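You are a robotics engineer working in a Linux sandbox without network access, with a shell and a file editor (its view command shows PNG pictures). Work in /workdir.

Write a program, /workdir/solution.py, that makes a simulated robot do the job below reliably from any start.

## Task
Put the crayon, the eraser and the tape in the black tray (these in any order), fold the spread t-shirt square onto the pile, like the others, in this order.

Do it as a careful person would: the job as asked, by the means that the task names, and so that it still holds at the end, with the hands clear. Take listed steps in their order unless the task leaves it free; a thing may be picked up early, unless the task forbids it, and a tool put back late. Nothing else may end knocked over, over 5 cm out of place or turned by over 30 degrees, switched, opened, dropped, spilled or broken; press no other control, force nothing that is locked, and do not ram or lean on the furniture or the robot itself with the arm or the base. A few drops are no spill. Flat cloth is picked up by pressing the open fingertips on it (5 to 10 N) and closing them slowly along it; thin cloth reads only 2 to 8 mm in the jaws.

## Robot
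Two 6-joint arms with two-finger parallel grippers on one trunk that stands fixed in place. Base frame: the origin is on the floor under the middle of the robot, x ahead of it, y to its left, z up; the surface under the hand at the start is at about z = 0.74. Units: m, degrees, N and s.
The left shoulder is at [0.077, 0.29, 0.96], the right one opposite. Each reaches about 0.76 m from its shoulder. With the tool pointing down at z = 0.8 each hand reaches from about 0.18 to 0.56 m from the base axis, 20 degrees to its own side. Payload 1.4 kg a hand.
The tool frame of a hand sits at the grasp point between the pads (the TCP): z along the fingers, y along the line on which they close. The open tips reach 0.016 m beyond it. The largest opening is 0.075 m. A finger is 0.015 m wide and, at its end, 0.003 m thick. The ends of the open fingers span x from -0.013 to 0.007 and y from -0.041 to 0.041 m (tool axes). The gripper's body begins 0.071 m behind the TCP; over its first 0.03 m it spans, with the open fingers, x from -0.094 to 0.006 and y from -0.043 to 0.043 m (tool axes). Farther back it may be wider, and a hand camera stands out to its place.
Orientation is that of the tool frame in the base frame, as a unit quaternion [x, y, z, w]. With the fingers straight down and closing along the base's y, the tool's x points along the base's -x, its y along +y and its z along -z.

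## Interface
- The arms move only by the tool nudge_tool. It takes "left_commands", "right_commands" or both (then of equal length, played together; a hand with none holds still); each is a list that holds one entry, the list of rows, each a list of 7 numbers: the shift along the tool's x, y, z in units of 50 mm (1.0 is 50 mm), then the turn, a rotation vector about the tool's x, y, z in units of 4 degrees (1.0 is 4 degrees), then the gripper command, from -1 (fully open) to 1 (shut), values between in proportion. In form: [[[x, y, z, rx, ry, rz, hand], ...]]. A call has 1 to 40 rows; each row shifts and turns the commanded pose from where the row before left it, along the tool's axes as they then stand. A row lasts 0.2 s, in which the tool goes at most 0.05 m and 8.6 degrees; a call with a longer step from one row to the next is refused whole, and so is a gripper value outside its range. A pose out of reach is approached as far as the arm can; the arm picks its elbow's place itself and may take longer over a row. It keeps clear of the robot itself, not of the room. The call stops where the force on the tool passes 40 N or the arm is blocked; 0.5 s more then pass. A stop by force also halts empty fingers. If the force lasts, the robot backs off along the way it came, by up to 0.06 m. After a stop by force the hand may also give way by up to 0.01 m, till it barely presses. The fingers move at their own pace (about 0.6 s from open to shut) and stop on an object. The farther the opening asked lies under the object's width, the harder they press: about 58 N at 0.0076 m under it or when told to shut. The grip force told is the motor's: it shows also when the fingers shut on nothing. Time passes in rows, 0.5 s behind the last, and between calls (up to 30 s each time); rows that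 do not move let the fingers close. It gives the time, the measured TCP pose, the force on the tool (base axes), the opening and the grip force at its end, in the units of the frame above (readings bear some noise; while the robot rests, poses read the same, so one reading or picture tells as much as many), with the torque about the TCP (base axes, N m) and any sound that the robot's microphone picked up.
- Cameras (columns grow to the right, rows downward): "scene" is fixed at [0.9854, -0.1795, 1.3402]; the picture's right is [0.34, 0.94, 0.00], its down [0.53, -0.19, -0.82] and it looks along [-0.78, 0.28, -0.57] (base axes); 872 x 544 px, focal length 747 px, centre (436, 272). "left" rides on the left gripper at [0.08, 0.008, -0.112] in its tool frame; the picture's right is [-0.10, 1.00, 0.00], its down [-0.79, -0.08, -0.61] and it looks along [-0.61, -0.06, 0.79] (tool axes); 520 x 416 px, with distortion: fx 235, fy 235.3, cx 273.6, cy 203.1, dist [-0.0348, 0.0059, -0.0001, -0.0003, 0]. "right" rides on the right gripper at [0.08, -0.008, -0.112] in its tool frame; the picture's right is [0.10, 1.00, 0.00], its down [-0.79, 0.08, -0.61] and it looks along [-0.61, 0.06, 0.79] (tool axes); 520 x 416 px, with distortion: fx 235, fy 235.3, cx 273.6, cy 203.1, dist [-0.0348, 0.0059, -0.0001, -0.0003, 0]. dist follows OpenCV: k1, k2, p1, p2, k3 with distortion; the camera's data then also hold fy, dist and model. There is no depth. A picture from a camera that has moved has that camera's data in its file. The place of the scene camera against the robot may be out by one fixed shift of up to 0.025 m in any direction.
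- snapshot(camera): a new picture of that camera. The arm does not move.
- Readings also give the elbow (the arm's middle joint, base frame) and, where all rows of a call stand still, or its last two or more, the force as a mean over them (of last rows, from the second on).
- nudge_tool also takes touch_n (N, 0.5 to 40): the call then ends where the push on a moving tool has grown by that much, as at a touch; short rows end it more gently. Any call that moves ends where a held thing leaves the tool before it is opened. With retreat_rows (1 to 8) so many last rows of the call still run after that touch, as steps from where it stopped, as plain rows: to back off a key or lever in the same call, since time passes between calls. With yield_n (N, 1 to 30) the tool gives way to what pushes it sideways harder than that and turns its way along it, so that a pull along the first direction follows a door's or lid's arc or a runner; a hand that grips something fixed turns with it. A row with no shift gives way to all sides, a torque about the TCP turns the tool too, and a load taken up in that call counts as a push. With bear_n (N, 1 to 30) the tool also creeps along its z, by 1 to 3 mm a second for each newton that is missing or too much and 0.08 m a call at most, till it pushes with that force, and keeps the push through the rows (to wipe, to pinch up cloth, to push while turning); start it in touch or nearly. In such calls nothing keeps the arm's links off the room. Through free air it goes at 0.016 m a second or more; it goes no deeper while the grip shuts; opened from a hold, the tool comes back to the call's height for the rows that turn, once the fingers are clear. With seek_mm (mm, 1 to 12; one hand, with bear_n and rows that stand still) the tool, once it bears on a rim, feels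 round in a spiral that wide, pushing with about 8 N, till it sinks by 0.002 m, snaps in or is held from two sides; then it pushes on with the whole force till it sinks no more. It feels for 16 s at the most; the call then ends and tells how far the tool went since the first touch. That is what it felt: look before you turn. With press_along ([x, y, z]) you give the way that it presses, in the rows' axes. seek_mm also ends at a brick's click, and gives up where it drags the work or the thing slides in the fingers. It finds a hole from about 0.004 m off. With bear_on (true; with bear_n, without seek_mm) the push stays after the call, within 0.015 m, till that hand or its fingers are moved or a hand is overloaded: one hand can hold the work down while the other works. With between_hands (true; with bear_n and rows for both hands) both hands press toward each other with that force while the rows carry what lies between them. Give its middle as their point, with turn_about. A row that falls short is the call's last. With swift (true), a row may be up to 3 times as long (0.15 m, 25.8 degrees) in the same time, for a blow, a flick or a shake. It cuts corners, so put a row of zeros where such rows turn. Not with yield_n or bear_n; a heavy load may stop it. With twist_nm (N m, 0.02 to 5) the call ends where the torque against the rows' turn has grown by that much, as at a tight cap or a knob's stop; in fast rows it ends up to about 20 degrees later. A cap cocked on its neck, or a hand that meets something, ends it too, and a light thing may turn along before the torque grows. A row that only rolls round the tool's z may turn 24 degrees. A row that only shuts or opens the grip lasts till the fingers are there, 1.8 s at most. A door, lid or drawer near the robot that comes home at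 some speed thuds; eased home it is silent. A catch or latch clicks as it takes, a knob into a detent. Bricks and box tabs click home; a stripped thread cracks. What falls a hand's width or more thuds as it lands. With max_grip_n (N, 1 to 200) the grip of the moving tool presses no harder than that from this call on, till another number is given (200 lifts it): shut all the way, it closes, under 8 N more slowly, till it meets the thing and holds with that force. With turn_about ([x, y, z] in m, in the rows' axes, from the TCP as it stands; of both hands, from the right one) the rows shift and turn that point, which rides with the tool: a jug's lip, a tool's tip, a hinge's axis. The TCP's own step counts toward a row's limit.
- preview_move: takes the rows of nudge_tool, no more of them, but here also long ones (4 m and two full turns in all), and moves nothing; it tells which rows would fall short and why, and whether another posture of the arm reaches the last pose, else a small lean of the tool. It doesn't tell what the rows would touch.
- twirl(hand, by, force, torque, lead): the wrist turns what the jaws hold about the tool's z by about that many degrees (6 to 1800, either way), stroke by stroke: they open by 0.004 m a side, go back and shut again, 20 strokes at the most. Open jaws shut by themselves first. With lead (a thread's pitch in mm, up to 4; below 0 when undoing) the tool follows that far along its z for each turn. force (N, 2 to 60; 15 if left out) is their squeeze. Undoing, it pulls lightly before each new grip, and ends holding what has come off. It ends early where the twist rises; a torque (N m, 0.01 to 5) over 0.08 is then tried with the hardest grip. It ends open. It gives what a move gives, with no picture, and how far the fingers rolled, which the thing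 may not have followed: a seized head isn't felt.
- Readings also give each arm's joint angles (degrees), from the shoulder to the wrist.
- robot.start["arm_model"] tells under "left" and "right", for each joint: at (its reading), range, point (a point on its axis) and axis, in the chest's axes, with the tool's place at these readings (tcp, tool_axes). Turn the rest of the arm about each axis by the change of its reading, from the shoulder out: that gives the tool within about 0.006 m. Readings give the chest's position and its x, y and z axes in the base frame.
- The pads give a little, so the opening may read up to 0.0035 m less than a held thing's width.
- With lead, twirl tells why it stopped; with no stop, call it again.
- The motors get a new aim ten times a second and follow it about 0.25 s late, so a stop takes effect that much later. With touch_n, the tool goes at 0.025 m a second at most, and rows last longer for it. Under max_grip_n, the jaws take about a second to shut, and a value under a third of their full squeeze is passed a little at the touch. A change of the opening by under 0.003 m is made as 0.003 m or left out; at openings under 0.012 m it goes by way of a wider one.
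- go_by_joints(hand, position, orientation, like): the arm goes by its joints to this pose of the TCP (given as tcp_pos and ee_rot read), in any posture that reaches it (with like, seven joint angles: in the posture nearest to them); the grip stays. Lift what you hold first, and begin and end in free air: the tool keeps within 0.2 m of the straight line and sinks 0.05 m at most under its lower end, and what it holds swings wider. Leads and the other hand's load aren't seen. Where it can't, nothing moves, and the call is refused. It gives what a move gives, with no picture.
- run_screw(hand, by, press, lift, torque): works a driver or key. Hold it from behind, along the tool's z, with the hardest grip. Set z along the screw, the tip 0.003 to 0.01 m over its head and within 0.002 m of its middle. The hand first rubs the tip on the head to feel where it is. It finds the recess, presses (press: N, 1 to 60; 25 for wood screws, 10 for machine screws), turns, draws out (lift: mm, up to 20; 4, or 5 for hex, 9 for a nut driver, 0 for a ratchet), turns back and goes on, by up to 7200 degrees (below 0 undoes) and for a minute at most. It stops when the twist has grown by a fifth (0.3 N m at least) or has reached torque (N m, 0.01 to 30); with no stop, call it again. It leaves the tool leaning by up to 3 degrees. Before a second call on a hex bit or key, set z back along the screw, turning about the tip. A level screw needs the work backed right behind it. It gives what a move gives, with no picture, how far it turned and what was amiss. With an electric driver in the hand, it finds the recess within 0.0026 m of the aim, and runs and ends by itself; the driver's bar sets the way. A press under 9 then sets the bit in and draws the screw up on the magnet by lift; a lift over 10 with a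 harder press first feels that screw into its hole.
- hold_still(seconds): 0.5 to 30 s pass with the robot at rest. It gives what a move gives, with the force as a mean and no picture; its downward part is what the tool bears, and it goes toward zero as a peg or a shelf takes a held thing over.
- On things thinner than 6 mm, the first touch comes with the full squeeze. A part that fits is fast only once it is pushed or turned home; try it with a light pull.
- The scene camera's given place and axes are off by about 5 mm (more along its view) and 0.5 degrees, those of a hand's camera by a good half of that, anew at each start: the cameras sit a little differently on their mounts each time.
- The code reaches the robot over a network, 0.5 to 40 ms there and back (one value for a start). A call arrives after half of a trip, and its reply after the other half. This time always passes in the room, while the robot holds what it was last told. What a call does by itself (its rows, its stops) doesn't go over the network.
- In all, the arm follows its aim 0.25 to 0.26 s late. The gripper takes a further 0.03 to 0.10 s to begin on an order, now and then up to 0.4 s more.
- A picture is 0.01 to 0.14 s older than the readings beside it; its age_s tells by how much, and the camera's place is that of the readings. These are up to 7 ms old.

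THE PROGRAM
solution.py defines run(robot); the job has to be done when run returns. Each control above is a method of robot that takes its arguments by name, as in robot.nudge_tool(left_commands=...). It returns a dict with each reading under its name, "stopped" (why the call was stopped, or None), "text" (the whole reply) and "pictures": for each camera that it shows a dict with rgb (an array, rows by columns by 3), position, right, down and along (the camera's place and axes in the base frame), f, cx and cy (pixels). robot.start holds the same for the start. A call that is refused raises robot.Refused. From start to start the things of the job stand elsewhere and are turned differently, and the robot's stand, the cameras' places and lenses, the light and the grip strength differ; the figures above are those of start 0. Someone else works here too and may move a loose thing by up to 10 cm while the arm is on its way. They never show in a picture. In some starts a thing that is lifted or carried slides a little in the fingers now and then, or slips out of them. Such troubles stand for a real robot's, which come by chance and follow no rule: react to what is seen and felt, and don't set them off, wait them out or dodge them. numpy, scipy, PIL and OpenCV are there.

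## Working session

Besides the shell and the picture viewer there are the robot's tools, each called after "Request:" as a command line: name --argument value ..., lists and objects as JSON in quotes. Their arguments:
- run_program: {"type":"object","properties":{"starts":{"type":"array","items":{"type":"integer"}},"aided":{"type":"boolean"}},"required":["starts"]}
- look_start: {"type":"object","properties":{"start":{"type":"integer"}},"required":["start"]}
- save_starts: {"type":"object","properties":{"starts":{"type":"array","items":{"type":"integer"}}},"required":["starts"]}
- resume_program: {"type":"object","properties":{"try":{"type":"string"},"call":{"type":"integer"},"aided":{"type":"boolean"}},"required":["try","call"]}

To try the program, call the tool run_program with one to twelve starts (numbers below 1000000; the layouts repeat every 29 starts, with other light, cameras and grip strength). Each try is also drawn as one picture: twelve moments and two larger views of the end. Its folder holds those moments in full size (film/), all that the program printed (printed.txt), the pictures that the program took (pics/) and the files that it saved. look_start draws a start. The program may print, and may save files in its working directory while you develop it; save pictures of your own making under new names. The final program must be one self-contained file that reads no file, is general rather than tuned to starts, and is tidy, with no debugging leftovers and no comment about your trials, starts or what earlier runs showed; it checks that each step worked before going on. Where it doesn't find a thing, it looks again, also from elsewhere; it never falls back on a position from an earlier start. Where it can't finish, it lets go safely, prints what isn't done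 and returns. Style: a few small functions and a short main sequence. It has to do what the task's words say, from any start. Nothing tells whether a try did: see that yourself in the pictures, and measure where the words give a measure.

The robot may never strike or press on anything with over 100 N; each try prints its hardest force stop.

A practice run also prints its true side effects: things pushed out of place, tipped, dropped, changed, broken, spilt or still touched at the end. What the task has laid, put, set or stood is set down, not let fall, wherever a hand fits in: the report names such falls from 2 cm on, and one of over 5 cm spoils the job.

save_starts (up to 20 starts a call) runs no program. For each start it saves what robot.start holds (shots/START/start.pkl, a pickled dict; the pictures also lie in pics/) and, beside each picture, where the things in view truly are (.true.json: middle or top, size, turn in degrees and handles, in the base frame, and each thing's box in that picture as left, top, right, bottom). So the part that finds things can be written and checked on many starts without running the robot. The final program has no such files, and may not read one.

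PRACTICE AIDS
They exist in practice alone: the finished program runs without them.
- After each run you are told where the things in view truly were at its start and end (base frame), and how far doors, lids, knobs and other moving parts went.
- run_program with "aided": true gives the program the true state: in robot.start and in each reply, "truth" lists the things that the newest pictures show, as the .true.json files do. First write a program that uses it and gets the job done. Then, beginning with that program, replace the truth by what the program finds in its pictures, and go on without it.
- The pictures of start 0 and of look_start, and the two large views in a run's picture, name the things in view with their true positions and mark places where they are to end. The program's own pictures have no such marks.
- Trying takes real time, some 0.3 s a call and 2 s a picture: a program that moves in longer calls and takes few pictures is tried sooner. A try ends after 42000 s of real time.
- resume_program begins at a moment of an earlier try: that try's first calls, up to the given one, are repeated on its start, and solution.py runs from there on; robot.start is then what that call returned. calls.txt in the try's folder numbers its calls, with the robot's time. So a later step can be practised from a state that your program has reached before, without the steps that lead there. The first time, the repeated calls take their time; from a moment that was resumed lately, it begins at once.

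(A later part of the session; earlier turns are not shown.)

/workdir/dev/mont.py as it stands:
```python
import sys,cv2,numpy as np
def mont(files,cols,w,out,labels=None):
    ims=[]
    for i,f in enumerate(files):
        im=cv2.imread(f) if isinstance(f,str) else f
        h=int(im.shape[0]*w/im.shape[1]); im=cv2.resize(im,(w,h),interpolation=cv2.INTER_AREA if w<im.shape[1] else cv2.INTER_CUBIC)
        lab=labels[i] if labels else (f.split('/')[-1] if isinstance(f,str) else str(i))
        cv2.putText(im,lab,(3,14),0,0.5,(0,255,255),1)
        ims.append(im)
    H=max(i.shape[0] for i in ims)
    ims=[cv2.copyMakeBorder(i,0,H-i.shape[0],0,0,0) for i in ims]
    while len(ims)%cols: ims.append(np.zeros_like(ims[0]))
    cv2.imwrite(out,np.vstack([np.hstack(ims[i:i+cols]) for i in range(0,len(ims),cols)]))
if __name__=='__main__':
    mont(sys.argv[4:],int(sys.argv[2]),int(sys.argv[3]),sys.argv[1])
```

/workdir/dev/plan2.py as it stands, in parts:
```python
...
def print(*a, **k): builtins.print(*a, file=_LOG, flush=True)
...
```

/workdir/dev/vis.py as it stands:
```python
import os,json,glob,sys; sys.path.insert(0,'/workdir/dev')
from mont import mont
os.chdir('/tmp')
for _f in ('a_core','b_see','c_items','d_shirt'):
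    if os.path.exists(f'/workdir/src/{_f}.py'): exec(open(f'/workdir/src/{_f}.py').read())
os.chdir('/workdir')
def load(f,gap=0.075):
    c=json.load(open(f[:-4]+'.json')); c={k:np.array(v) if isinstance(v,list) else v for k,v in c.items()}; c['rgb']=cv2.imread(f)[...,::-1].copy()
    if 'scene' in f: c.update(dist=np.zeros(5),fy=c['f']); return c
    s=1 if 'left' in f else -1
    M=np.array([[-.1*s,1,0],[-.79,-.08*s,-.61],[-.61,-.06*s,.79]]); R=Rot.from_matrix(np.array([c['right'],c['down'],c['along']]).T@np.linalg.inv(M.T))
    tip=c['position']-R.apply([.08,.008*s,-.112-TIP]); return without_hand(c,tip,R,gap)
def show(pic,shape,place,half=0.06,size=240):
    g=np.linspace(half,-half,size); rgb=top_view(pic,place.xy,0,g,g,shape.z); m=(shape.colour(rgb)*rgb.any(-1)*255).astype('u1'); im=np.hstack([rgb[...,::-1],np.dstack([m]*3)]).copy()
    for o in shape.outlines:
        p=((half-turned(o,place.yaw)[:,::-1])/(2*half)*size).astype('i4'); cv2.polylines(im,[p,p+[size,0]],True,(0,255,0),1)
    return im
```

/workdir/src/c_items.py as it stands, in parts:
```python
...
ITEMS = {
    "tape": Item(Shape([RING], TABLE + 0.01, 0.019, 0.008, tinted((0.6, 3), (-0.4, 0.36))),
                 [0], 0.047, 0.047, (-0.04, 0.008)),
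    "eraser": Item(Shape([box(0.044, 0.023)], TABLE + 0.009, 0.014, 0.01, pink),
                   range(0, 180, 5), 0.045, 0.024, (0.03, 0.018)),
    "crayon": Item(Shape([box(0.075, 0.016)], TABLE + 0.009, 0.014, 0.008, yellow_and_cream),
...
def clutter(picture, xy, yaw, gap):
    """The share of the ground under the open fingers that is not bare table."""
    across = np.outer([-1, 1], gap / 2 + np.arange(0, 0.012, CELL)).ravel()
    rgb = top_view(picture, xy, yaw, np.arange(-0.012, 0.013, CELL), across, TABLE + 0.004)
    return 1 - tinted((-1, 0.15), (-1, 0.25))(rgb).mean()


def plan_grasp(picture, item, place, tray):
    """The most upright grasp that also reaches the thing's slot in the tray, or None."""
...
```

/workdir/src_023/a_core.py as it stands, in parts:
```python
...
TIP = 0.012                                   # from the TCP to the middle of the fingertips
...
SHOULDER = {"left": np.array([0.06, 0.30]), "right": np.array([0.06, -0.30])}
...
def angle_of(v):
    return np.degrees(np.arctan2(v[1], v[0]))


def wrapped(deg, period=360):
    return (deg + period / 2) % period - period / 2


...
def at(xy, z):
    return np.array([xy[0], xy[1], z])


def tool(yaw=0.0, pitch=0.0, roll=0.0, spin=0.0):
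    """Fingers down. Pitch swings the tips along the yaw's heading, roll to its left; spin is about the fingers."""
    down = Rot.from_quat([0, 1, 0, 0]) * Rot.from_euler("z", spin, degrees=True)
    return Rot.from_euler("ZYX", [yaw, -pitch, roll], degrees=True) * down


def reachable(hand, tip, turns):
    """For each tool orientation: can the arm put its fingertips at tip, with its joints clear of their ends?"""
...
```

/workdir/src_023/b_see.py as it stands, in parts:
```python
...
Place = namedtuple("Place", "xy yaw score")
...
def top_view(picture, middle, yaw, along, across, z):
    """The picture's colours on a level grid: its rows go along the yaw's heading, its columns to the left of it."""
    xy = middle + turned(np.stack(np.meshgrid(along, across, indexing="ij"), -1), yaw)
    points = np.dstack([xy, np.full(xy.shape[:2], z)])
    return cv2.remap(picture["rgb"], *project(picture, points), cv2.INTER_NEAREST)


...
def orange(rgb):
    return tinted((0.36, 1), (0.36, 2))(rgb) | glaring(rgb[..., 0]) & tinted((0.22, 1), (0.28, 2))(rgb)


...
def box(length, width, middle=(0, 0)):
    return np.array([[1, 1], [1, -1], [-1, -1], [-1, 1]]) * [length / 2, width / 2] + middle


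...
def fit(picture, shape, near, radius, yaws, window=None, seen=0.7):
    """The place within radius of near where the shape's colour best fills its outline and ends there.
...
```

Request:
run_program --starts '[116,117,118,119,120,121,122,123,124,125,126,127]'

```text
start 116: the program ran to its end; ended at 232 s after 162 calls; force stops 0; side effects: none; picture: runs/024_start116/film.png
truly, at the start (base frame, m): crayon middle [0.361, 0.169, 0.748], turned -68.0 degrees; black tray top [0.516, 0.203, 0.744], turned -91.0 degrees; eraser middle [0.325, 0.063, 0.748], turned -96.0 degrees; tape middle [0.437, 0.051, 0.749], turned -114.0 degrees; orange t-shirt middle [0.454, -0.17, 0.742], its own corners (two of the hem, then the upper outer ends) [[0.194, 0.012, 0.742], [0.194, -0.352, 0.743], [0.581, -0.445, 0.743], [0.581, 0.104, 0.743]], the middle of its top edge [0.678, -0.17, 0.742], 100% lying open; tray middle [0.516, 0.203, 0.754], turned -91.0 degrees
truly, at the end (base frame, m): crayon middle [0.545, 0.178, 0.752], turned 0.0 degrees; black tray top [0.516, 0.203, 0.744], turned -91.0 degrees; eraser middle [0.552, 0.218, 0.752], turned 2.0 degrees; tape middle [0.484, 0.209, 0.753], turned -56.0 degrees; orange t-shirt middle [0.327, -0.473, 0.795], its own corners (two of the hem, then the upper outer ends) [[0.428, -0.394, 0.786], [0.413, -0.518, 0.788], [0.395, -0.461, 0.787], [0.412, -0.479, 0.787]], the middle of its top edge [0.454, -0.478, 0.782], 30% lying open; folded orange t-shirt middle [0.333, -0.478, 0.771], turned -88.0 degrees; folded orange t-shirt middle [0.334, -0.476, 0.75], turned -89.0 degrees; tray middle [0.516, 0.203, 0.754], turned -91.0 degrees

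start 117: the program ran to its end; ended at 257 s after 187 calls; force stops 0; side effects: none; picture: runs/024_start117/film.png
truly, at the start (base frame, m): crayon middle [0.198, 0.061, 0.748], turned -98.0 degrees; black tray top [0.484, 0.239, 0.744], turned -89.0 degrees; eraser middle [0.33, 0.209, 0.748], turned 115.0 degrees; tape middle [0.434, 0.126, 0.749], turned -74.0 degrees; orange t-shirt middle [0.454, -0.17, 0.742], its own corners (two of the hem, then the upper outer ends) [[0.194, 0.012, 0.742], [0.194, -0.352, 0.743], [0.581, -0.444, 0.743], [0.581, 0.104, 0.743]], the middle of its top edge [0.678, -0.17, 0.742], 100% lying open; tray middle [0.484, 0.239, 0.754], turned -89.0 degrees; folded orange t-shirt middle [0.333, -0.486, 0.771], turned -89.0 degrees; folded orange t-shirt middle [0.33, -0.482, 0.75], turned -91.0 degrees
truly, at the end (base frame, m): crayon middle [0.509, 0.218, 0.752], turned 2.0 degrees; black tray top [0.484, 0.239, 0.744], turned -89.0 degrees; eraser middle [0.519, 0.259, 0.752], turned -177.0 degrees; tape middle [0.446, 0.254, 0.753], turned -40.0 degrees; orange t-shirt middle [0.32, -0.493, 0.794], its own corners (two of the hem, then the upper outer ends) [[0.427, -0.427, 0.791], [0.422, -0.527, 0.793], [0.372, -0.49, 0.789], [0.389, -0.522, 0.807]], the middle of its top edge [0.441, -0.51, 0.783], 29% lying open; folded orange t-shirt middle [0.337, -0.49, 0.771], turned -95.0 degrees; folded orange t-shirt middle [0.333, -0.495, 0.75], turned -96.0 degrees; tray middle [0.484, 0.239, 0.754], turned -89.0 degrees

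start 118: the program ran to its end; ended at 238 s after 164 calls; force stops 0; side effects: none; picture: runs/024_start118/film.png
truly, at the start (base frame, m): crayon middle [0.397, 0.247, 0.748], turned -67.0 degrees; black tray top [0.622, 0.237, 0.744], turned -59.0 degrees; eraser middle [0.427, 0.073, 0.748], turned -82.0 degrees; tape middle [0.501, 0.099, 0.749], turned -68.0 degrees; orange t-shirt middle [0.504, -0.17, 0.742], its own corners (two of the hem, then the upper outer ends) [[0.244, 0.012, 0.742], [0.244, -0.352, 0.743], [0.631, -0.445, 0.743], [0.631, 0.104, 0.743]], the middle of its top edge [0.728, -0.17, 0.742], 100% lying open; tray middle [0.622, 0.237, 0.754], turned -59.0 degrees
truly, at the end (base frame, m): crayon middle [0.66, 0.23, 0.752], turned 30.0 degrees; black tray top [0.625, 0.237, 0.744], turned -60.0 degrees; eraser middle [0.648, 0.275, 0.752], turned 33.0 degrees; tape middle [0.586, 0.221, 0.753], turned -14.0 degrees; orange t-shirt middle [0.377, -0.5, 0.796], its own corners (two of the hem, then the upper outer ends) [[0.457, -0.462, 0.783], [0.467, -0.536, 0.787], [0.419, -0.487, 0.787], [0.456, -0.517, 0.792]], the middle of its top edge [0.511, -0.509, 0.782], 28% lying open; folded orange t-shirt middle [0.386, -0.486, 0.771], turned -87.0 degrees; folded orange t-shirt middle [0.388, -0.485, 0.75], turned -89.0 degrees; tray middle [0.625, 0.237, 0.754], turned -60.0 degrees

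start 119: the program ran to its end; ended at 244 s after 184 calls; force stops 0; side effects: none; picture: runs/024_start119/film.png
truly, at the start (base frame, m): crayon middle [0.444, 0.253, 0.748], turned -62.0 degrees; black tray top [0.601, 0.337, 0.744], turned -87.0 degrees; eraser middle [0.284, 0.27, 0.748], turned -165.0 degrees; tape middle [0.521, 0.226, 0.749], turned -116.0 degrees; orange t-shirt middle [0.504, -0.07, 0.742], its own corners (two of the hem, then the upper outer ends) [[0.244, 0.112, 0.742], [0.244, -0.252, 0.743], [0.631, -0.345, 0.743], [0.631, 0.204, 0.743]], the middle of its top edge [0.728, -0.07, 0.742], 100% lying open; tray middle [0.601, 0.337, 0.754], turned -87.0 degrees; folded orange t-shirt middle [0.382, -0.386, 0.771], turned -89.0 degrees; folded orange t-shirt middle [0.379, -0.383, 0.75], turned -91.0 degrees
truly, at the end (base frame, m): crayon middle [0.634, 0.32, 0.752], turned 6.0 degrees; black tray top [0.603, 0.338, 0.744], turned -87.0 degrees; eraser middle [0.642, 0.363, 0.752], turned -170.0 degrees; tape middle [0.565, 0.344, 0.753], turned -98.0 degrees; orange t-shirt middle [0.38, -0.395, 0.795], its own corners (two of the hem, then the upper outer ends) [[0.48, -0.308, 0.785], [0.474, -0.438, 0.797], [0.445, -0.393, 0.798], [0.473, -0.403, 0.791]], the middle of its top edge [0.501, -0.405, 0.776], 30% lying open; folded orange t-shirt middle [0.378, -0.396, 0.771], turned -90.0 degrees; folded orange t-shirt middle [0.375, -0.396, 0.75], turned -91.0 degrees; tray middle [0.603, 0.338, 0.754], turned -87.0 degrees

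start 120: the program ran to its end; ended at 232 s after 160 calls; force stops 0; side effects: none; picture: runs/024_start120/film.png
truly, at the start (base frame, m): crayon middle [0.344, 0.127, 0.748], turned -107.0 degrees; black tray top [0.508, 0.267, 0.744], turned -81.0 degrees; eraser middle [0.313, 0.224, 0.748], turned 27.0 degrees; tape middle [0.453, 0.153, 0.749], turned -86.0 degrees; orange t-shirt middle [0.504, -0.12, 0.742], its own corners (two of the hem, then the upper outer ends) [[0.244, 0.062, 0.742], [0.244, -0.302, 0.743], [0.631, -0.395, 0.743], [0.631, 0.154, 0.743]], the middle of its top edge [0.728, -0.12, 0.742], 100% lying open; tray middle [0.508, 0.267, 0.754], turned -81.0 degrees
truly, at the end (base frame, m): crayon middle [0.538, 0.249, 0.752], turned 12.0 degrees; black tray top [0.508, 0.267, 0.744], turned -81.0 degrees; eraser middle [0.541, 0.293, 0.752], turned 12.0 degrees; tape middle [0.472, 0.274, 0.753], turned -61.0 degrees; orange t-shirt middle [0.383, -0.439, 0.796], its own corners (two of the hem, then the upper outer ends) [[0.498, -0.375, 0.786], [0.468, -0.452, 0.789], [0.452, -0.429, 0.801], [0.456, -0.466, 0.809]], the middle of its top edge [0.499, -0.457, 0.783], 28% lying open; folded orange t-shirt middle [0.39, -0.439, 0.771], turned -94.0 degrees; folded orange t-shirt middle [0.385, -0.444, 0.75], turned -95.0 degrees; tray middle [0.508, 0.267, 0.754], turned -81.0 degrees

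start 121: the program ran to its end; ended at 169 s after 168 calls; force stops 0; side effects: crew tee is still touched; picture: runs/024_start121/film.png
truly, at the start (base frame, m): crayon middle [0.286, 0.127, 0.748], turned -77.0 degrees; black tray top [0.565, 0.278, 0.744], turned -98.0 degrees; eraser middle [0.41, 0.098, 0.748], turned -123.0 degrees; tape middle [0.332, 0.237, 0.749], turned -99.0 degrees; orange t-shirt middle [0.504, -0.12, 0.742], its own corners (two of the hem, then the upper outer ends) [[0.244, 0.062, 0.742], [0.244, -0.302, 0.743], [0.631, -0.395, 0.743], [0.631, 0.154, 0.743]], the middle of its top edge [0.728, -0.12, 0.742], 100% lying open; tray middle [0.565, 0.278, 0.754], turned -98.0 degrees; folded orange t-shirt middle [0.382, -0.436, 0.771], turned -89.0 degrees; folded orange t-shirt middle [0.379, -0.433, 0.75], turned -91.0 degrees
truly, at the end (base frame, m): crayon middle [0.285, 0.143, 0.748], turned -74.0 degrees; black tray top [0.565, 0.278, 0.744], turned -98.0 degrees; eraser middle [0.4, 0.117, 0.748], turned -157.0 degrees; tape middle [0.532, 0.287, 0.753], turned -84.0 degrees; orange t-shirt middle [0.393, -0.054, 0.739], its own corners (two of the hem, then the upper outer ends) [[0.22, 0.18, 0.742], [0.192, -0.156, 0.64], [0.461, -0.325, 0.752], [0.574, 0.176, 0.742]], the middle of its top edge [0.606, -0.11, 0.742], 88% lying open; folded orange t-shirt middle [0.382, -0.436, 0.771], turned -89.0 degrees; folded orange t-shirt middle [0.379, -0.433, 0.75], turned -91.0 degrees; tray middle [0.565, 0.278, 0.754], turned -98.0 degrees
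Not done: putting the crayon, the eraser and the tape in the tray; folding the t-shirt neatly onto the pile (the tray was not found)

start 122: the program ran to its end; ended at 229 s after 161 calls; force stops 0; side effects: none; picture: runs/024_start122/film.png
truly, at the start (base frame, m): crayon middle [0.308, 0.223, 0.748], turned -25.0 degrees; black tray top [0.545, 0.252, 0.744], turned -60.0 degrees; eraser middle [0.306, 0.106, 0.748], turned -91.0 degrees; tape middle [0.43, 0.089, 0.749], turned -108.0 degrees; orange t-shirt middle [0.454, -0.17, 0.742], its own corners (two of the hem, then the upper outer ends) [[0.194, 0.012, 0.742], [0.194, -0.352, 0.743], [0.581, -0.445, 0.743], [0.581, 0.104, 0.743]], the middle of its top edge [0.678, -0.17, 0.742], 100% lying open; tray middle [0.545, 0.252, 0.754], turned -60.0 degrees; folded orange t-shirt middle [0.332, -0.486, 0.771], turned -89.0 degrees; folded orange t-shirt middle [0.329, -0.483, 0.75], turned -91.0 degrees
truly, at the end (base frame, m): crayon middle [0.581, 0.246, 0.752], turned 32.0 degrees; black tray top [0.546, 0.252, 0.744], turned -60.0 degrees; eraser middle [0.569, 0.286, 0.752], turned 33.0 degrees; tape middle [0.509, 0.24, 0.753], turned -49.0 degrees; orange t-shirt middle [0.332, -0.482, 0.795], its own corners (two of the hem, then the upper outer ends) [[0.445, -0.445, 0.783], [0.41, -0.533, 0.791], [0.397, -0.493, 0.791], [0.436, -0.471, 0.782]], the middle of its top edge [0.454, -0.508, 0.782], 30% lying open; folded orange t-shirt middle [0.333, -0.485, 0.771], turned -93.0 degrees; folded orange t-shirt middle [0.331, -0.486, 0.75], turned -94.0 degrees; tray middle [0.546, 0.252, 0.754], turned -60.0 degrees

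start 123: the program ran to its end; ended at 219 s after 162 calls; force stops 0; side effects: none; picture: runs/024_start123/film.png
truly, at the start (base frame, m): crayon middle [0.289, 0.051, 0.748], turned -62.0 degrees; black tray top [0.44, 0.189, 0.744], turned -76.0 degrees; eraser middle [0.3, 0.157, 0.748], turned -176.0 degrees; tape middle [0.41, 0.003, 0.749], turned -97.0 degrees; orange t-shirt middle [0.454, -0.22, 0.742], its own corners (two of the hem, then the upper outer ends) [[0.194, -0.038, 0.742], [0.194, -0.402, 0.743], [0.581, -0.495, 0.743], [0.581, 0.054, 0.743]], the middle of its top edge [0.678, -0.22, 0.742], 100% lying open; tray middle [0.44, 0.189, 0.754], turned -76.0 degrees; folded orange t-shirt middle [0.332, -0.536, 0.771], turned -89.0 degrees; folded orange t-shirt middle [0.329, -0.533, 0.75], turned -91.0 degrees
truly, at the end (base frame, m): crayon middle [0.473, 0.164, 0.752], turned 14.0 degrees; black tray top [0.44, 0.189, 0.744], turned -76.0 degrees; eraser middle [0.473, 0.204, 0.752], turned -165.0 degrees; tape middle [0.404, 0.181, 0.753], turned -42.0 degrees; orange t-shirt middle [0.306, -0.537, 0.797], its own corners (two of the hem, then the upper outer ends) [[0.421, -0.455, 0.77], [0.389, -0.589, 0.795], [0.352, -0.547, 0.792], [0.379, -0.576, 0.795]], the middle of its top edge [0.423, -0.567, 0.783], 27% lying open; folded orange t-shirt middle [0.308, -0.547, 0.771], turned -102.0 degrees; folded orange t-shirt middle [0.307, -0.551, 0.75], turned -101.0 degrees; tray middle [0.44, 0.189, 0.754], turned -76.0 degrees

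start 124: the program ran to its end; ended at 235 s after 177 calls; force stops 0; side effects: none; picture: runs/024_start124/film.png
truly, at the start (base frame, m): crayon middle [0.333, 0.077, 0.748], turned -97.0 degrees; black tray top [0.562, 0.222, 0.744], turned -80.0 degrees; eraser middle [0.421, 0.216, 0.748], turned -120.0 degrees; tape middle [0.517, 0.081, 0.749], turned -66.0 degrees; orange t-shirt middle [0.554, -0.17, 0.742], its own corners (two of the hem, then the upper outer ends) [[0.294, 0.012, 0.742], [0.294, -0.352, 0.743], [0.681, -0.445, 0.743], [0.681, 0.104, 0.743]], the middle of its top edge [0.778, -0.17, 0.742], 100% lying open; tray middle [0.562, 0.222, 0.754], turned -80.0 degrees
truly, at the end (base frame, m): crayon middle [0.591, 0.206, 0.752], turned 12.0 degrees; black tray top [0.564, 0.222, 0.744], turned -80.0 degrees; eraser middle [0.593, 0.248, 0.752], turned -169.0 degrees; tape middle [0.525, 0.22, 0.753], turned -20.0 degrees; orange t-shirt middle [0.431, -0.479, 0.797], its own corners (two of the hem, then the upper outer ends) [[0.535, -0.44, 0.787], [0.515, -0.517, 0.79], [0.496, -0.47, 0.793], [0.52, -0.478, 0.8]], the middle of its top edge [0.555, -0.487, 0.783], 28% lying open; folded orange t-shirt middle [0.439, -0.482, 0.771], turned -92.0 degrees; folded orange t-shirt middle [0.437, -0.483, 0.75], turned -93.0 degrees; tray middle [0.564, 0.222, 0.754], turned -80.0 degrees

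start 125: the program ran to its end; ended at 225 s after 160 calls; force stops 0; side effects: none; picture: runs/024_start125/film.png
truly, at the start (base frame, m): crayon middle [0.402, 0.01, 0.748], turned -95.0 degrees; black tray top [0.565, 0.18, 0.744], turned -104.0 degrees; eraser middle [0.344, 0.108, 0.748], turned -92.0 degrees; tape middle [0.472, 0.018, 0.749], turned -65.0 degrees; orange t-shirt middle [0.554, -0.22, 0.742], its own corners (two of the hem, then the upper outer ends) [[0.294, -0.038, 0.742], [0.294, -0.402, 0.743], [0.681, -0.495, 0.743], [0.681, 0.054, 0.743]], the middle of its top edge [0.778, -0.22, 0.742], 100% lying open; tray middle [0.565, 0.18, 0.754], turned -104.0 degrees
truly, at the end (base frame, m): crayon middle [0.6, 0.158, 0.752], turned -10.0 degrees; black tray top [0.566, 0.18, 0.744], turned -104.0 degrees; eraser middle [0.614, 0.195, 0.752], turned -11.0 degrees; tape middle [0.534, 0.199, 0.753], turned -46.0 degrees; orange t-shirt middle [0.428, -0.53, 0.797], its own corners (two of the hem, then the upper outer ends) [[0.538, -0.505, 0.8], [0.495, -0.6, 0.789], [0.48, -0.533, 0.789], [0.499, -0.568, 0.789]], the middle of its top edge [0.558, -0.525, 0.792], 29% lying open; folded orange t-shirt middle [0.44, -0.534, 0.771], turned -92.0 degrees; folded orange t-shirt middle [0.437, -0.537, 0.75], turned -95.0 degrees; tray middle [0.566, 0.18, 0.754], turned -104.0 degrees

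start 126: the program ran to its end; ended at 215 s after 155 calls; force stops 0; side effects: none; picture: runs/024_start126/film.png
truly, at the start (base frame, m): crayon middle [0.375, 0.098, 0.748], turned -94.0 degrees; black tray top [0.492, 0.225, 0.744], turned -104.0 degrees; eraser middle [0.416, 0.049, 0.748], turned -84.0 degrees; tape middle [0.56, 0.095, 0.749], turned -100.0 degrees; orange t-shirt middle [0.554, -0.17, 0.742], its own corners (two of the hem, then the upper outer ends) [[0.294, 0.012, 0.742], [0.294, -0.352, 0.743], [0.681, -0.445, 0.743], [0.681, 0.104, 0.743]], the middle of its top edge [0.778, -0.17, 0.742], 100% lying open; tray middle [0.492, 0.225, 0.754], turned -104.0 degrees
truly, at the end (base frame, m): crayon middle [0.521, 0.204, 0.752], turned -15.0 degrees; black tray top [0.493, 0.229, 0.744], turned -105.0 degrees; eraser middle [0.533, 0.242, 0.752], turned -15.0 degrees; tape middle [0.462, 0.247, 0.753], turned -83.0 degrees; orange t-shirt middle [0.423, -0.497, 0.795], its own corners (two of the hem, then the upper outer ends) [[0.531, -0.441, 0.788], [0.5, -0.538, 0.788], [0.484, -0.489, 0.784], [0.502, -0.509, 0.797]], the middle of its top edge [0.55, -0.491, 0.772], 30% lying open; folded orange t-shirt middle [0.423, -0.49, 0.771], turned -90.0 degrees; folded orange t-shirt middle [0.423, -0.491, 0.75], turned -91.0 degrees; tray middle [0.493, 0.229, 0.754], turned -105.0 degrees

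start 127: the program ran to its end; ended at 223 s after 161 calls; force stops 0; side effects: none; picture: runs/024_start127/film.png
truly, at the start (base frame, m): crayon middle [0.271, 0.13, 0.748], turned -84.0 degrees; black tray top [0.46, 0.307, 0.744], turned -77.0 degrees; eraser middle [0.349, 0.142, 0.748], turned -94.0 degrees; tape middle [0.435, 0.153, 0.749], turned -104.0 degrees; orange t-shirt middle [0.454, -0.12, 0.742], its own corners (two of the hem, then the upper outer ends) [[0.194, 0.062, 0.742], [0.194, -0.302, 0.743], [0.581, -0.395, 0.743], [0.581, 0.154, 0.743]], the middle of its top edge [0.678, -0.12, 0.742], 100% lying open; tray middle [0.46, 0.307, 0.754], turned -77.0 degrees; folded orange t-shirt middle [0.332, -0.436, 0.771], turned -89.0 degrees; folded orange t-shirt middle [0.329, -0.433, 0.75], turned -91.0 degrees
truly, at the end (base frame, m): crayon middle [0.49, 0.298, 0.752], turned 15.0 degrees; black tray top [0.46, 0.307, 0.744], turned -77.0 degrees; eraser middle [0.486, 0.336, 0.752], turned 15.0 degrees; tape middle [0.421, 0.313, 0.753], turned -71.0 degrees; orange t-shirt middle [0.313, -0.416, 0.797], its own corners (two of the hem, then the upper outer ends) [[0.422, -0.349, 0.784], [0.395, -0.44, 0.79], [0.375, -0.401, 0.788], [0.385, -0.458, 0.804]], the middle of its top edge [0.435, -0.431, 0.783], 28% lying open; folded orange t-shirt middle [0.335, -0.429, 0.771], turned -93.0 degrees; folded orange t-shirt middle [0.332, -0.432, 0.75], turned -95.0 degrees; tray middle [0.46, 0.307, 0.754], turned -77.0 degrees
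```

```bash
cd /workdir; cp solution.py dev/final_024.py; cat runs/024_start121/calls.txt | cut -c1-170 | sed -n 1,175p; ls runs/024_start121/pics | grep png | tr '\n' ' '
```

```text
1 2.4 s nudge_tool
2 3.3 s nudge_tool
3 4.3 s hold_still
4 4.4 s snapshot
5 6.0 s nudge_tool
6 7.1 s hold_still
7 7.1 s snapshot
8 8.8 s nudge_tool
9 9.8 s hold_still
10 9.9 s snapshot
11 11.9 s nudge_tool
12 12.9 s hold_still
13 12.9 s snapshot
14 14.1 s nudge_tool
15 15.1 s hold_still
16 15.2 s snapshot
17 17.0 s nudge_tool
18 18.1 s hold_still
19 18.1 s snapshot
20 19.5 s nudge_tool
21 20.5 s hold_still
22 20.5 s snapshot
23 21.6 s nudge_tool
24 22.6 s hold_still
25 22.6 s snapshot
26 23.4 s nudge_tool
27 25.1 s nudge_tool
28 27.6 s nudge_tool
29 28.6 s nudge_tool
30 30.5 s nudge_tool
31 31.5 s hold_still
32 31.6 s snapshot
33 32.6 s nudge_tool
34 35.2 s nudge_tool
35 36.0 s nudge_tool
36 36.7 s nudge_tool
37 37.7 s nudge_tool
38 39.0 s nudge_tool
39 40.4 s nudge_tool
40 41.4 s hold_still
41 41.4 s snapshot
42 42.8 s nudge_tool
43 43.9 s hold_still
44 43.9 s snapshot
45 45.8 s nudge_tool
46 46.8 s hold_still
47 46.8 s snapshot
48 48.1 s nudge_tool
49 49.2 s hold_still
50 49.2 s snapshot
51 51.3 s nudge_tool
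52 52.3 s hold_still
53 52.4 s snapshot
54 57.4 s nudge_tool
55 58.4 s hold_still
56 58.4 s snapshot
57 60.8 s nudge_tool
58 65.9 s nudge_tool
59 70.5 s nudge_tool
60 72.8 s nudge_tool
61 73.9 s hold_still
62 73.9 s snapshot
63 74.8 s nudge_tool
64 75.6 s nudge_tool
65 76.4 s nudge_tool
66 77.3 s nudge_tool
67 78.3 s hold_still
68 78.3 s snapshot
69 79.8 s nudge_tool
70 80.7 s nudge_tool
71 81.6 s nudge_tool
72 82.5 s nudge_tool
73 83.5 s hold_still
74 83.6 s snapshot
75 84.9 s nudge_tool
76 85.8 s nudge_tool
77 86.6 s nudge_tool
78 87.4 s nudge_tool
79 88.4 s hold_still
80 88.5 s snapshot
81 89.9 s nudge_tool
82 90.9 s nudge_tool
83 91.9 s nudge_tool
84 93.0 s nudge_tool
85 94.1 s hold_still
86 94.1 s snapshot
87 95.6 s nudge_tool
88 96.6 s nudge_tool
89 97.4 s nudge_tool
90 98.3 s nudge_tool
91 99.3 s hold_still
92 99.4 s snapshot
93 100.7 s nudge_tool
94 101.5 s nudge_tool
95 102.3 s nudge_tool
96 103.1 s nudge_tool
97 104.2 s hold_still
98 104.2 s snapshot
99 105.6 s nudge_tool
100 106.4 s nudge_tool
101 107.1 s nudge_tool
102 107.9 s nudge_tool
103 109.0 s hold_still
104 109.0 s snapshot
105 110.4 s nudge_tool
106 111.7 s nudge_tool
107 113.7 s nudge_tool
108 116.8 s nudge_tool
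109 117.9 s hold_still
110 117.9 s snapshot
111 119.2 s nudge_tool
112 119.9 s nudge_tool
113 120.7 s nudge_tool
114 121.5 s nudge_tool
115 122.5 s hold_still
116 122.6 s snapshot
117 124.2 s nudge_tool
118 124.9 s nudge_tool
119 125.7 s nudge_tool
120 126.4 s nudge_tool
121 127.5 s hold_still
122 127.5 s snapshot
123 128.9 s nudge_tool
124 129.7 s nudge_tool
125 130.6 s nudge_tool
126 131.4 s nudge_tool
127 132.4 s hold_still
128 132.4 s snapshot
129 133.8 s nudge_tool
130 134.6 s nudge_tool
131 135.3 s nudge_tool
132 136.1 s nudge_tool
133 137.1 s hold_still
134 137.2 s snapshot
135 138.6 s nudge_tool
136 139.4 s nudge_tool
137 140.2 s nudge_tool
138 141.0 s nudge_tool
139 142.0 s hold_still
140 142.1 s snapshot
141 143.4 s nudge_tool
142 144.1 s nudge_tool
143 144.9 s nudge_tool
144 145.7 s nudge_tool
145 146.7 s hold_still
146 146.7 s snapshot
147 148.1 s nudge_tool
148 148.9 s nudge_tool
149 149.6 s nudge_tool
150 150.4 s nudge_tool
151 151.4 s hold_still
152 151.4 s snapshot
153 152.8 s nudge_tool
154 153.5 s nudge_tool
155 154.3 s nudge_tool
156 155.1 s nudge_tool
157 156.1 s hold_still
158 156.1 s snapshot
159 157.5 s nudge_tool
160 158.5 s nudge_tool
161 160.6 s nudge_tool
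162 163.8 s nudge_tool
163 164.8 s hold_still
164 164.8 s snapshot
165 166.2 s nudge_tool
166 167.0 s nudge_tool
167 167.8 s nudge_tool
168 168.7 s nudge_tool
000_left.png 000_right.png 000_scene.png 004_left.png 008_left.png 011_left.png 015_left.png 018_left.png 022_left.png 025_left.png 029_left.png 037_left.png 048_left.png 051_left.png 055_left.png 058_left.png 062_left.png 066_left.png 074_left.png 081_left.png 088_left.png 094_left.png 101_left.png 108_left.png 115_left.png 122_left.png 129_left.png 136_left.png 143_left.png 149_left.png 156_left.png 163_left.png 169_left.png 176_left.png 182_left.png 189_left.png 
```

View /workdir/runs/024_start121/film.png

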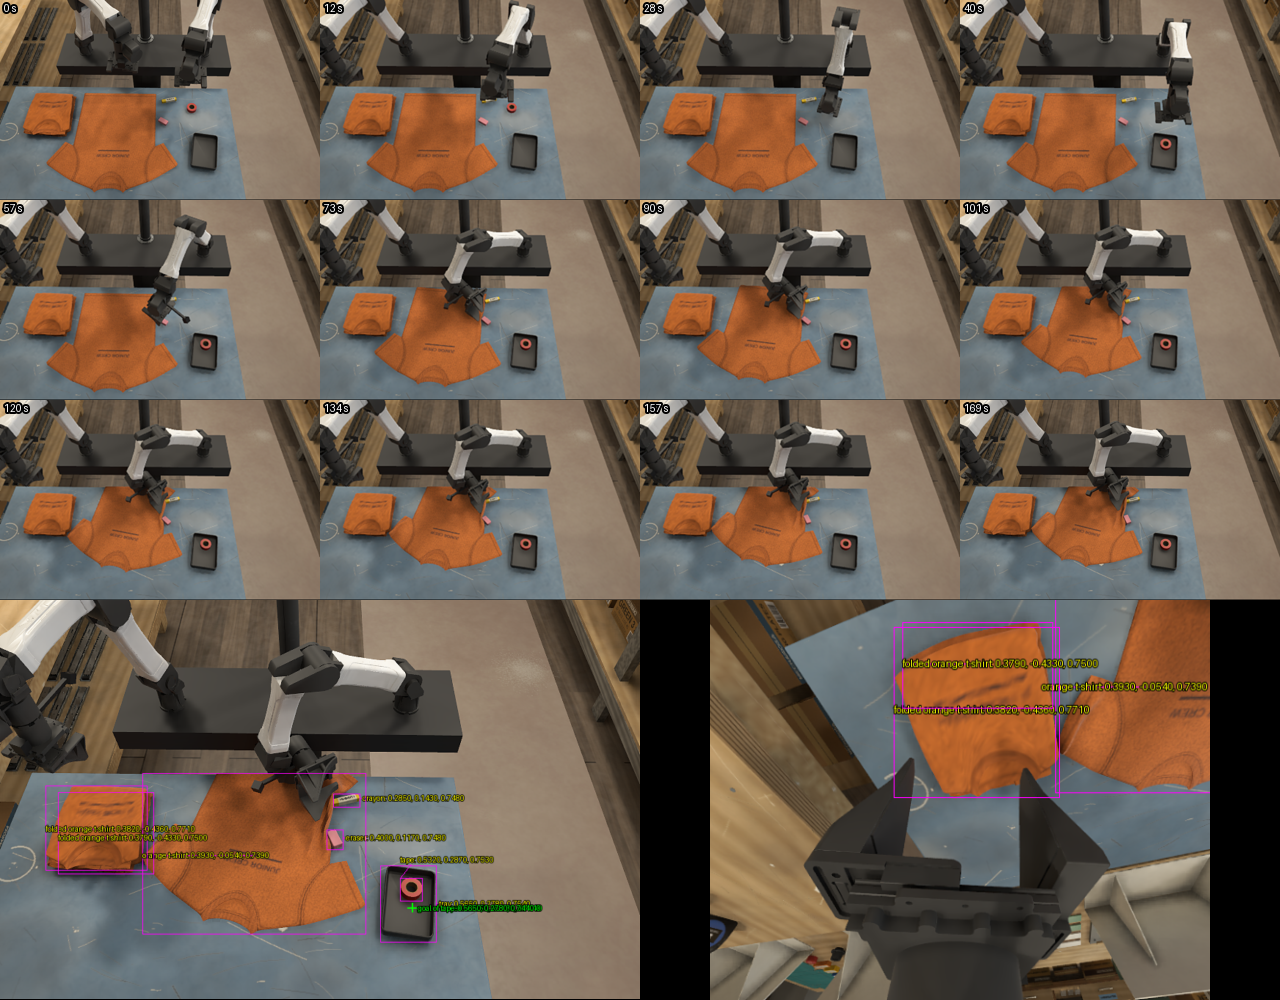

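```bash
cd /workdir; cat > dev/e7.py <<'E'
exec(open('/workdir/dev/vis.py').read())
ims=[]
d='runs/024_start121/pics/'
tray=Place(np.array([.565,.278]),172,1)
for n in ('048','051','055','058','062','066'):
    p=load(d+n+'_left.png'); ims.append(cv2.imread(d+n+'_left.png'))
    M=np.array([[-.1,1,0],[-.79,-.08,-.61],[-.61,-.06,.79]]); R=Rot.from_matrix(np.array([p['right'],p['down'],p['along']]).T@np.linalg.inv(M.T))
    tip=p['position']-R.apply([.08,.008,-.112-TIP]); e=(R*Rot.from_quat([0,1,0,0]).inv()).as_euler('ZYX',degrees=True)
    it=ITEMS['eraser']; pl=fit(p,it.shape,np.array([.41,.098]),.06,it.yaws)
    print(n,tip.round(3),e.round(),pl,plan_grasp(p,it,pl,tray), angle_of(pl.xy-SHOULDER['left']))
    for y in (pl.yaw,pl.yaw+180): print('    ',y,clutter(p,pl.xy,y,.044),[pp for pp in range(-30,44,2) if reachable('left',at(pl.xy,.748),tool(y,pp))[0]])
cv2.imwrite('dev/m1.png',np.vstack([np.hstack(ims[:3]),np.hstack(ims[3:])]))
E
python3 dev/e7.py; cat dev/mock.py
```

```text
048 [0.519 0.273 0.953] [  0. -12.  -1.] Place(xy=array([0.41 , 0.098]), yaw=0, score=0) Grasp(yaw=np.int64(0), pitch=16, back=0) -29.99108632334132
     0 0.0 [-20, -18, -16, -14, -12, -10, -8, -6, -4, -2, 0, 2, 4, 6, 8, 10, 12, 14, 16, 18, 20, 22, 24, 26, 28, 30, 32, 34, 36, 38, 40, 42]
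     180 0.0 []
051 [0.524 0.274 0.936] [ -4. -12.  -0.] Place(xy=array([0.448, 0.1  ]), yaw=0.0, score=np.float64(0.0782249033398755)) Grasp(yaw=np.float64(0.0), pitch=16, back=0) -27.269471988458072
     0.0 0.0 [-12, -10, -8, -6, -4, -2, 0, 2, 4, 6, 8, 10, 12, 14, 16, 18, 20, 22, 24, 26, 28, 30, 32, 34, 36, 38, 40, 42]
     180.0 0.0 []
055 [0.401 0.151 0.958] [-0. -0. -0.] Place(xy=array([0.408, 0.092]), yaw=60.0, score=np.float64(0.9144784896430723)) Grasp(yaw=np.float64(240.0), pitch=16, back=0) -30.86680945113708
     60.0 0.0 [-30, -28, -26, -24, -22, -20, -18, -16, -14, -12, -10, -8, -6, -4, -2, 0, 2, 4, 6, 8, 10, 12, 14, 16, 18, 20, 22, 24, 26, 28, 30, 32, 34, 36, 38, 40, 42]
     240.0 0.0 [-30, -28, -26, -24, -22, -20, -18, -16, -14, -12, -10, -8, -6, -4, -2, 0, 2, 4, 6, 8, 10, 12, 14, 16, 18, 20, 22, 24, 26, 28, 30, 32, 34, 36, 38, 40, 42]
058 [0.408 0.091 0.859] [-0. -0. -0.] Place(xy=array([0.406, 0.092]), yaw=55.0, score=np.float64(0.8998284692546712)) Grasp(yaw=np.float64(55.0), pitch=16, back=0) -31.012436027168484
     55.0 0.0 [-30, -28, -26, -24, -22, -20, -18, -16, -14, -12, -10, -8, -6, -4, -2, 0, 2, 4, 6, 8, 10, 12, 14, 16, 18, 20, 22, 24, 26, 28, 30, 32, 34, 36, 38, 40, 42]
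     235.0 0.0 [-30, -28, -26, -24, -22, -20, -18, -16, -14, -12, -10, -8, -6, -4, -2, 0, 2, 4, 6, 8, 10, 12, 14, 16, 18, 20, 22, 24, 26, 28, 30, 32, 34, 36, 38, 40, 42]
062 [0.401 0.085 0.783] [ 55. -16.   0.] Place(xy=array([0.412, 0.09 ]), yaw=55.0, score=np.float64(0.8218590878229617)) Grasp(yaw=np.float64(55.0), pitch=16, back=0) -30.819918057229106
     55.0 0.0 [-30, -28, -26, -24, -22, -20, -18, -16, -14, -12, -10, -8, -6, -4, -2, 0, 2, 4, 6, 8, 10, 12, 14, 16, 18, 20, 22, 24, 26, 28, 30, 32, 34, 36, 38, 40, 42]
     235.0 0.0 [-30, -28, -26, -24, -22, -20, -18, -16, -14, -12, -10, -8, -6, -4, -2, 0, 2, 4, 6, 8, 10, 12, 14, 16, 18, 20, 22, 24, 26, 28, 30, 32, 34, 36, 38, 40, 42]
066 [0.417 0.099 0.782] [-119.  -16.   -0.] Place(xy=array([0.406, 0.106]), yaw=60.0, score=np.float64(0.9280904297608279)) Grasp(yaw=np.float64(60.0), pitch=16, back=0) -29.27907221417723
     60.0 0.0 [-30, -28, -26, -24, -22, -20, -18, -16, -14, -12, -10, -8, -6, -4, -2, 0, 2, 4, 6, 8, 10, 12, 14, 16, 18, 20, 22, 24, 26, 28, 30, 32, 34, 36, 38, 40, 42]
     240.0 0.0 [-30, -28, -26, -24, -22, -20, -18, -16, -14, -12, -10, -8, -6, -4, -2, 0, 2, 4, 6, 8, 10, 12, 14, 16, 18, 20, 22, 24, 26, 28, 30, 32, 34, 36, 38, 40, 42]
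import pickle, json, sys, glob, numpy as np
from scipy.spatial.transform import Rotation as Rot
class Mock:
    class Refused(Exception): pass
    def __init__(s, n):
        s.start = pickle.load(open(f'/workdir/shots/{n}/start.pkl', 'rb')); s.st = {k: v for k, v in s.start.items()}
        T = {}
        for f in glob.glob(f'/workdir/shots/{n}/pics/*.true.json'):
            for t in json.load(open(f))['things']: T[t['name']] = t
        s.start['truth'] = list(T.values()); s.T = T; s.calls = 0; s.t = 0
    def nudge_tool(s, left_commands=None, right_commands=None, **kw):
        s.calls += 1
        for h, c in (('left', left_commands), ('right', right_commands)):
            if c is None: continue
            assert 1 <= len(c[0]) <= 40
            p, R = np.array(s.st[h + '_tcp_pos']), Rot.from_quat(s.st[h + '_ee_rot'])
            for r in c[0]:
                assert np.linalg.norm(r[:3]) <= 1.0001 and np.linalg.norm(r[3:6]) * 4 <= 8.6 and -1 <= r[6] <= 1, r
                p = p + R.apply(np.array(r[:3]) * 0.05); R = R * Rot.from_rotvec(np.array(r[3:6]) * 4, degrees=True)
            s.st[h + '_tcp_pos'] = list(p); s.st[h + '_ee_rot'] = list(R.as_quat()); s.st[h + '_opening'] = max(0.003, (1 - r[6]) * 0.0375); n = len(c[0])
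        s.t += n * 0.2 + 0.5; s.st.update(t=s.t, stopped=None, text='')
        return dict(s.st)
    def hold_still(s, seconds):
        s.t += seconds; s.st.update(t=s.t); return dict(s.st)
    def snapshot(s, camera):
        t = dict(s.T['orange t-shirt'])
        if s.calls > 11 or "R" in sys.argv: t.update(corners=[[0.651, -0.261, 0.751], [0.671, -0.064, 0.748], [0.222, 0.023, 0.748], [0.182, -0.2, 0.745]])
        return dict(s.st, truth=[t], pictures=s.start['pictures'])
if __name__ == '__main__':
    for n in [int(a) for a in sys.argv[1:] if a != "R"]:
        g = {}; exec(open('/workdir/solution.py').read(), g); m = Mock(n); g['run'](m); print(n, 'calls', m.calls, 't', round(m.t), open('log.txt').read().count('NO POSE'))
```

View /workdir/dev/m1.png

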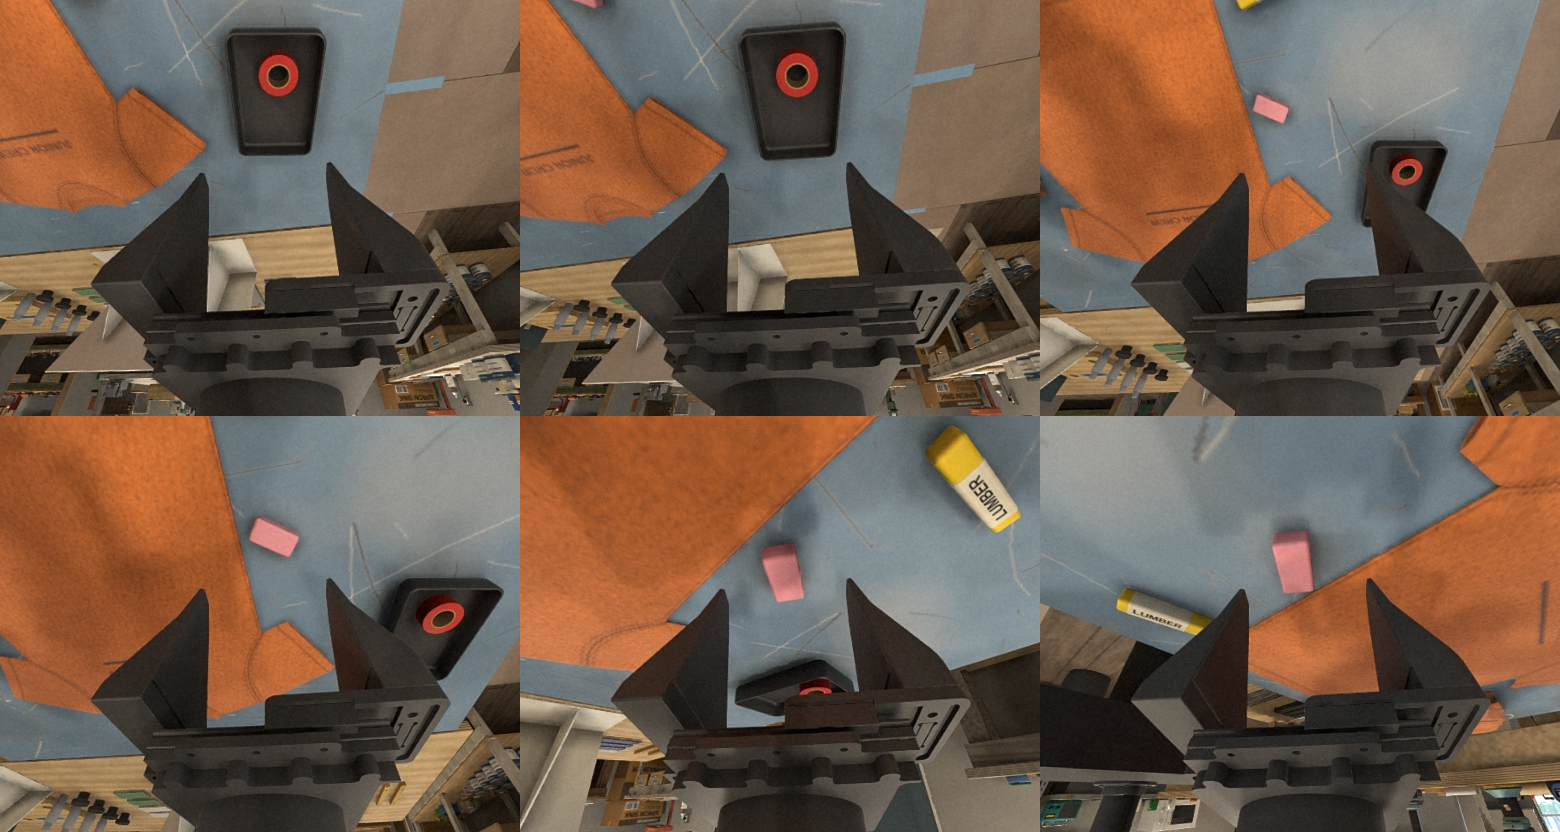

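```bash
cd /workdir; cat > dev/top2.py <<'E'
# top2.py RUN : top views of the last right-hand picture of each try
exec(open('/workdir/dev/vis.py').read())
ims=[];lab=[]
for d in sorted(glob.glob(f'runs/{sys.argv[1]}_start*'),key=lambda d:int(d.split('start')[1])):
    f=sorted(glob.glob(d+'/pics/*right.png'))[-1]; pic=load(f,0); c=pic['position'][:2]+[.14,0]
    g=np.arange(.2,-.2,-.001); m=orange(top_view(pic,c,0,g,g,.793)).astype('u1'); o=cv2.findContours(m,0,2)[0]
    if not o: continue
    h=cv2.convexHull(max(o,key=cv2.contourArea)); r=cv2.minAreaRect(h); c=c+.2-.001*np.array(r[0])[::-1]; a=-wrapped(r[2],90)
    g=np.linspace(.16,-.16,380); im=top_view(dict(pic,rgb=cv2.imread(f)[...,::-1].copy()),c,a,g,g,.793)[...,::-1].copy()
    cv2.polylines(im,[((.16-box(.244,.215)[:,::-1])*380/.32).astype('i4')],True,(0,255,0),1); ims.append(im); lab.append(d.split('start')[1]+' %dx%d'%tuple(sorted(r[1])[::-1]))
mont(ims,min(4,len(ims)),380,'dev/m1.png',lab)
E
python3 dev/top2.py 024; ls runs/024_start116/film
```

```text
00_0s.png
01_17s.png
02_36s.png
03_52s.png
04_67s.png
05_84s.png
06_101s.png
07_122s.png
08_146s.png
09_176s.png
10_207s.png
11_232s.png
```

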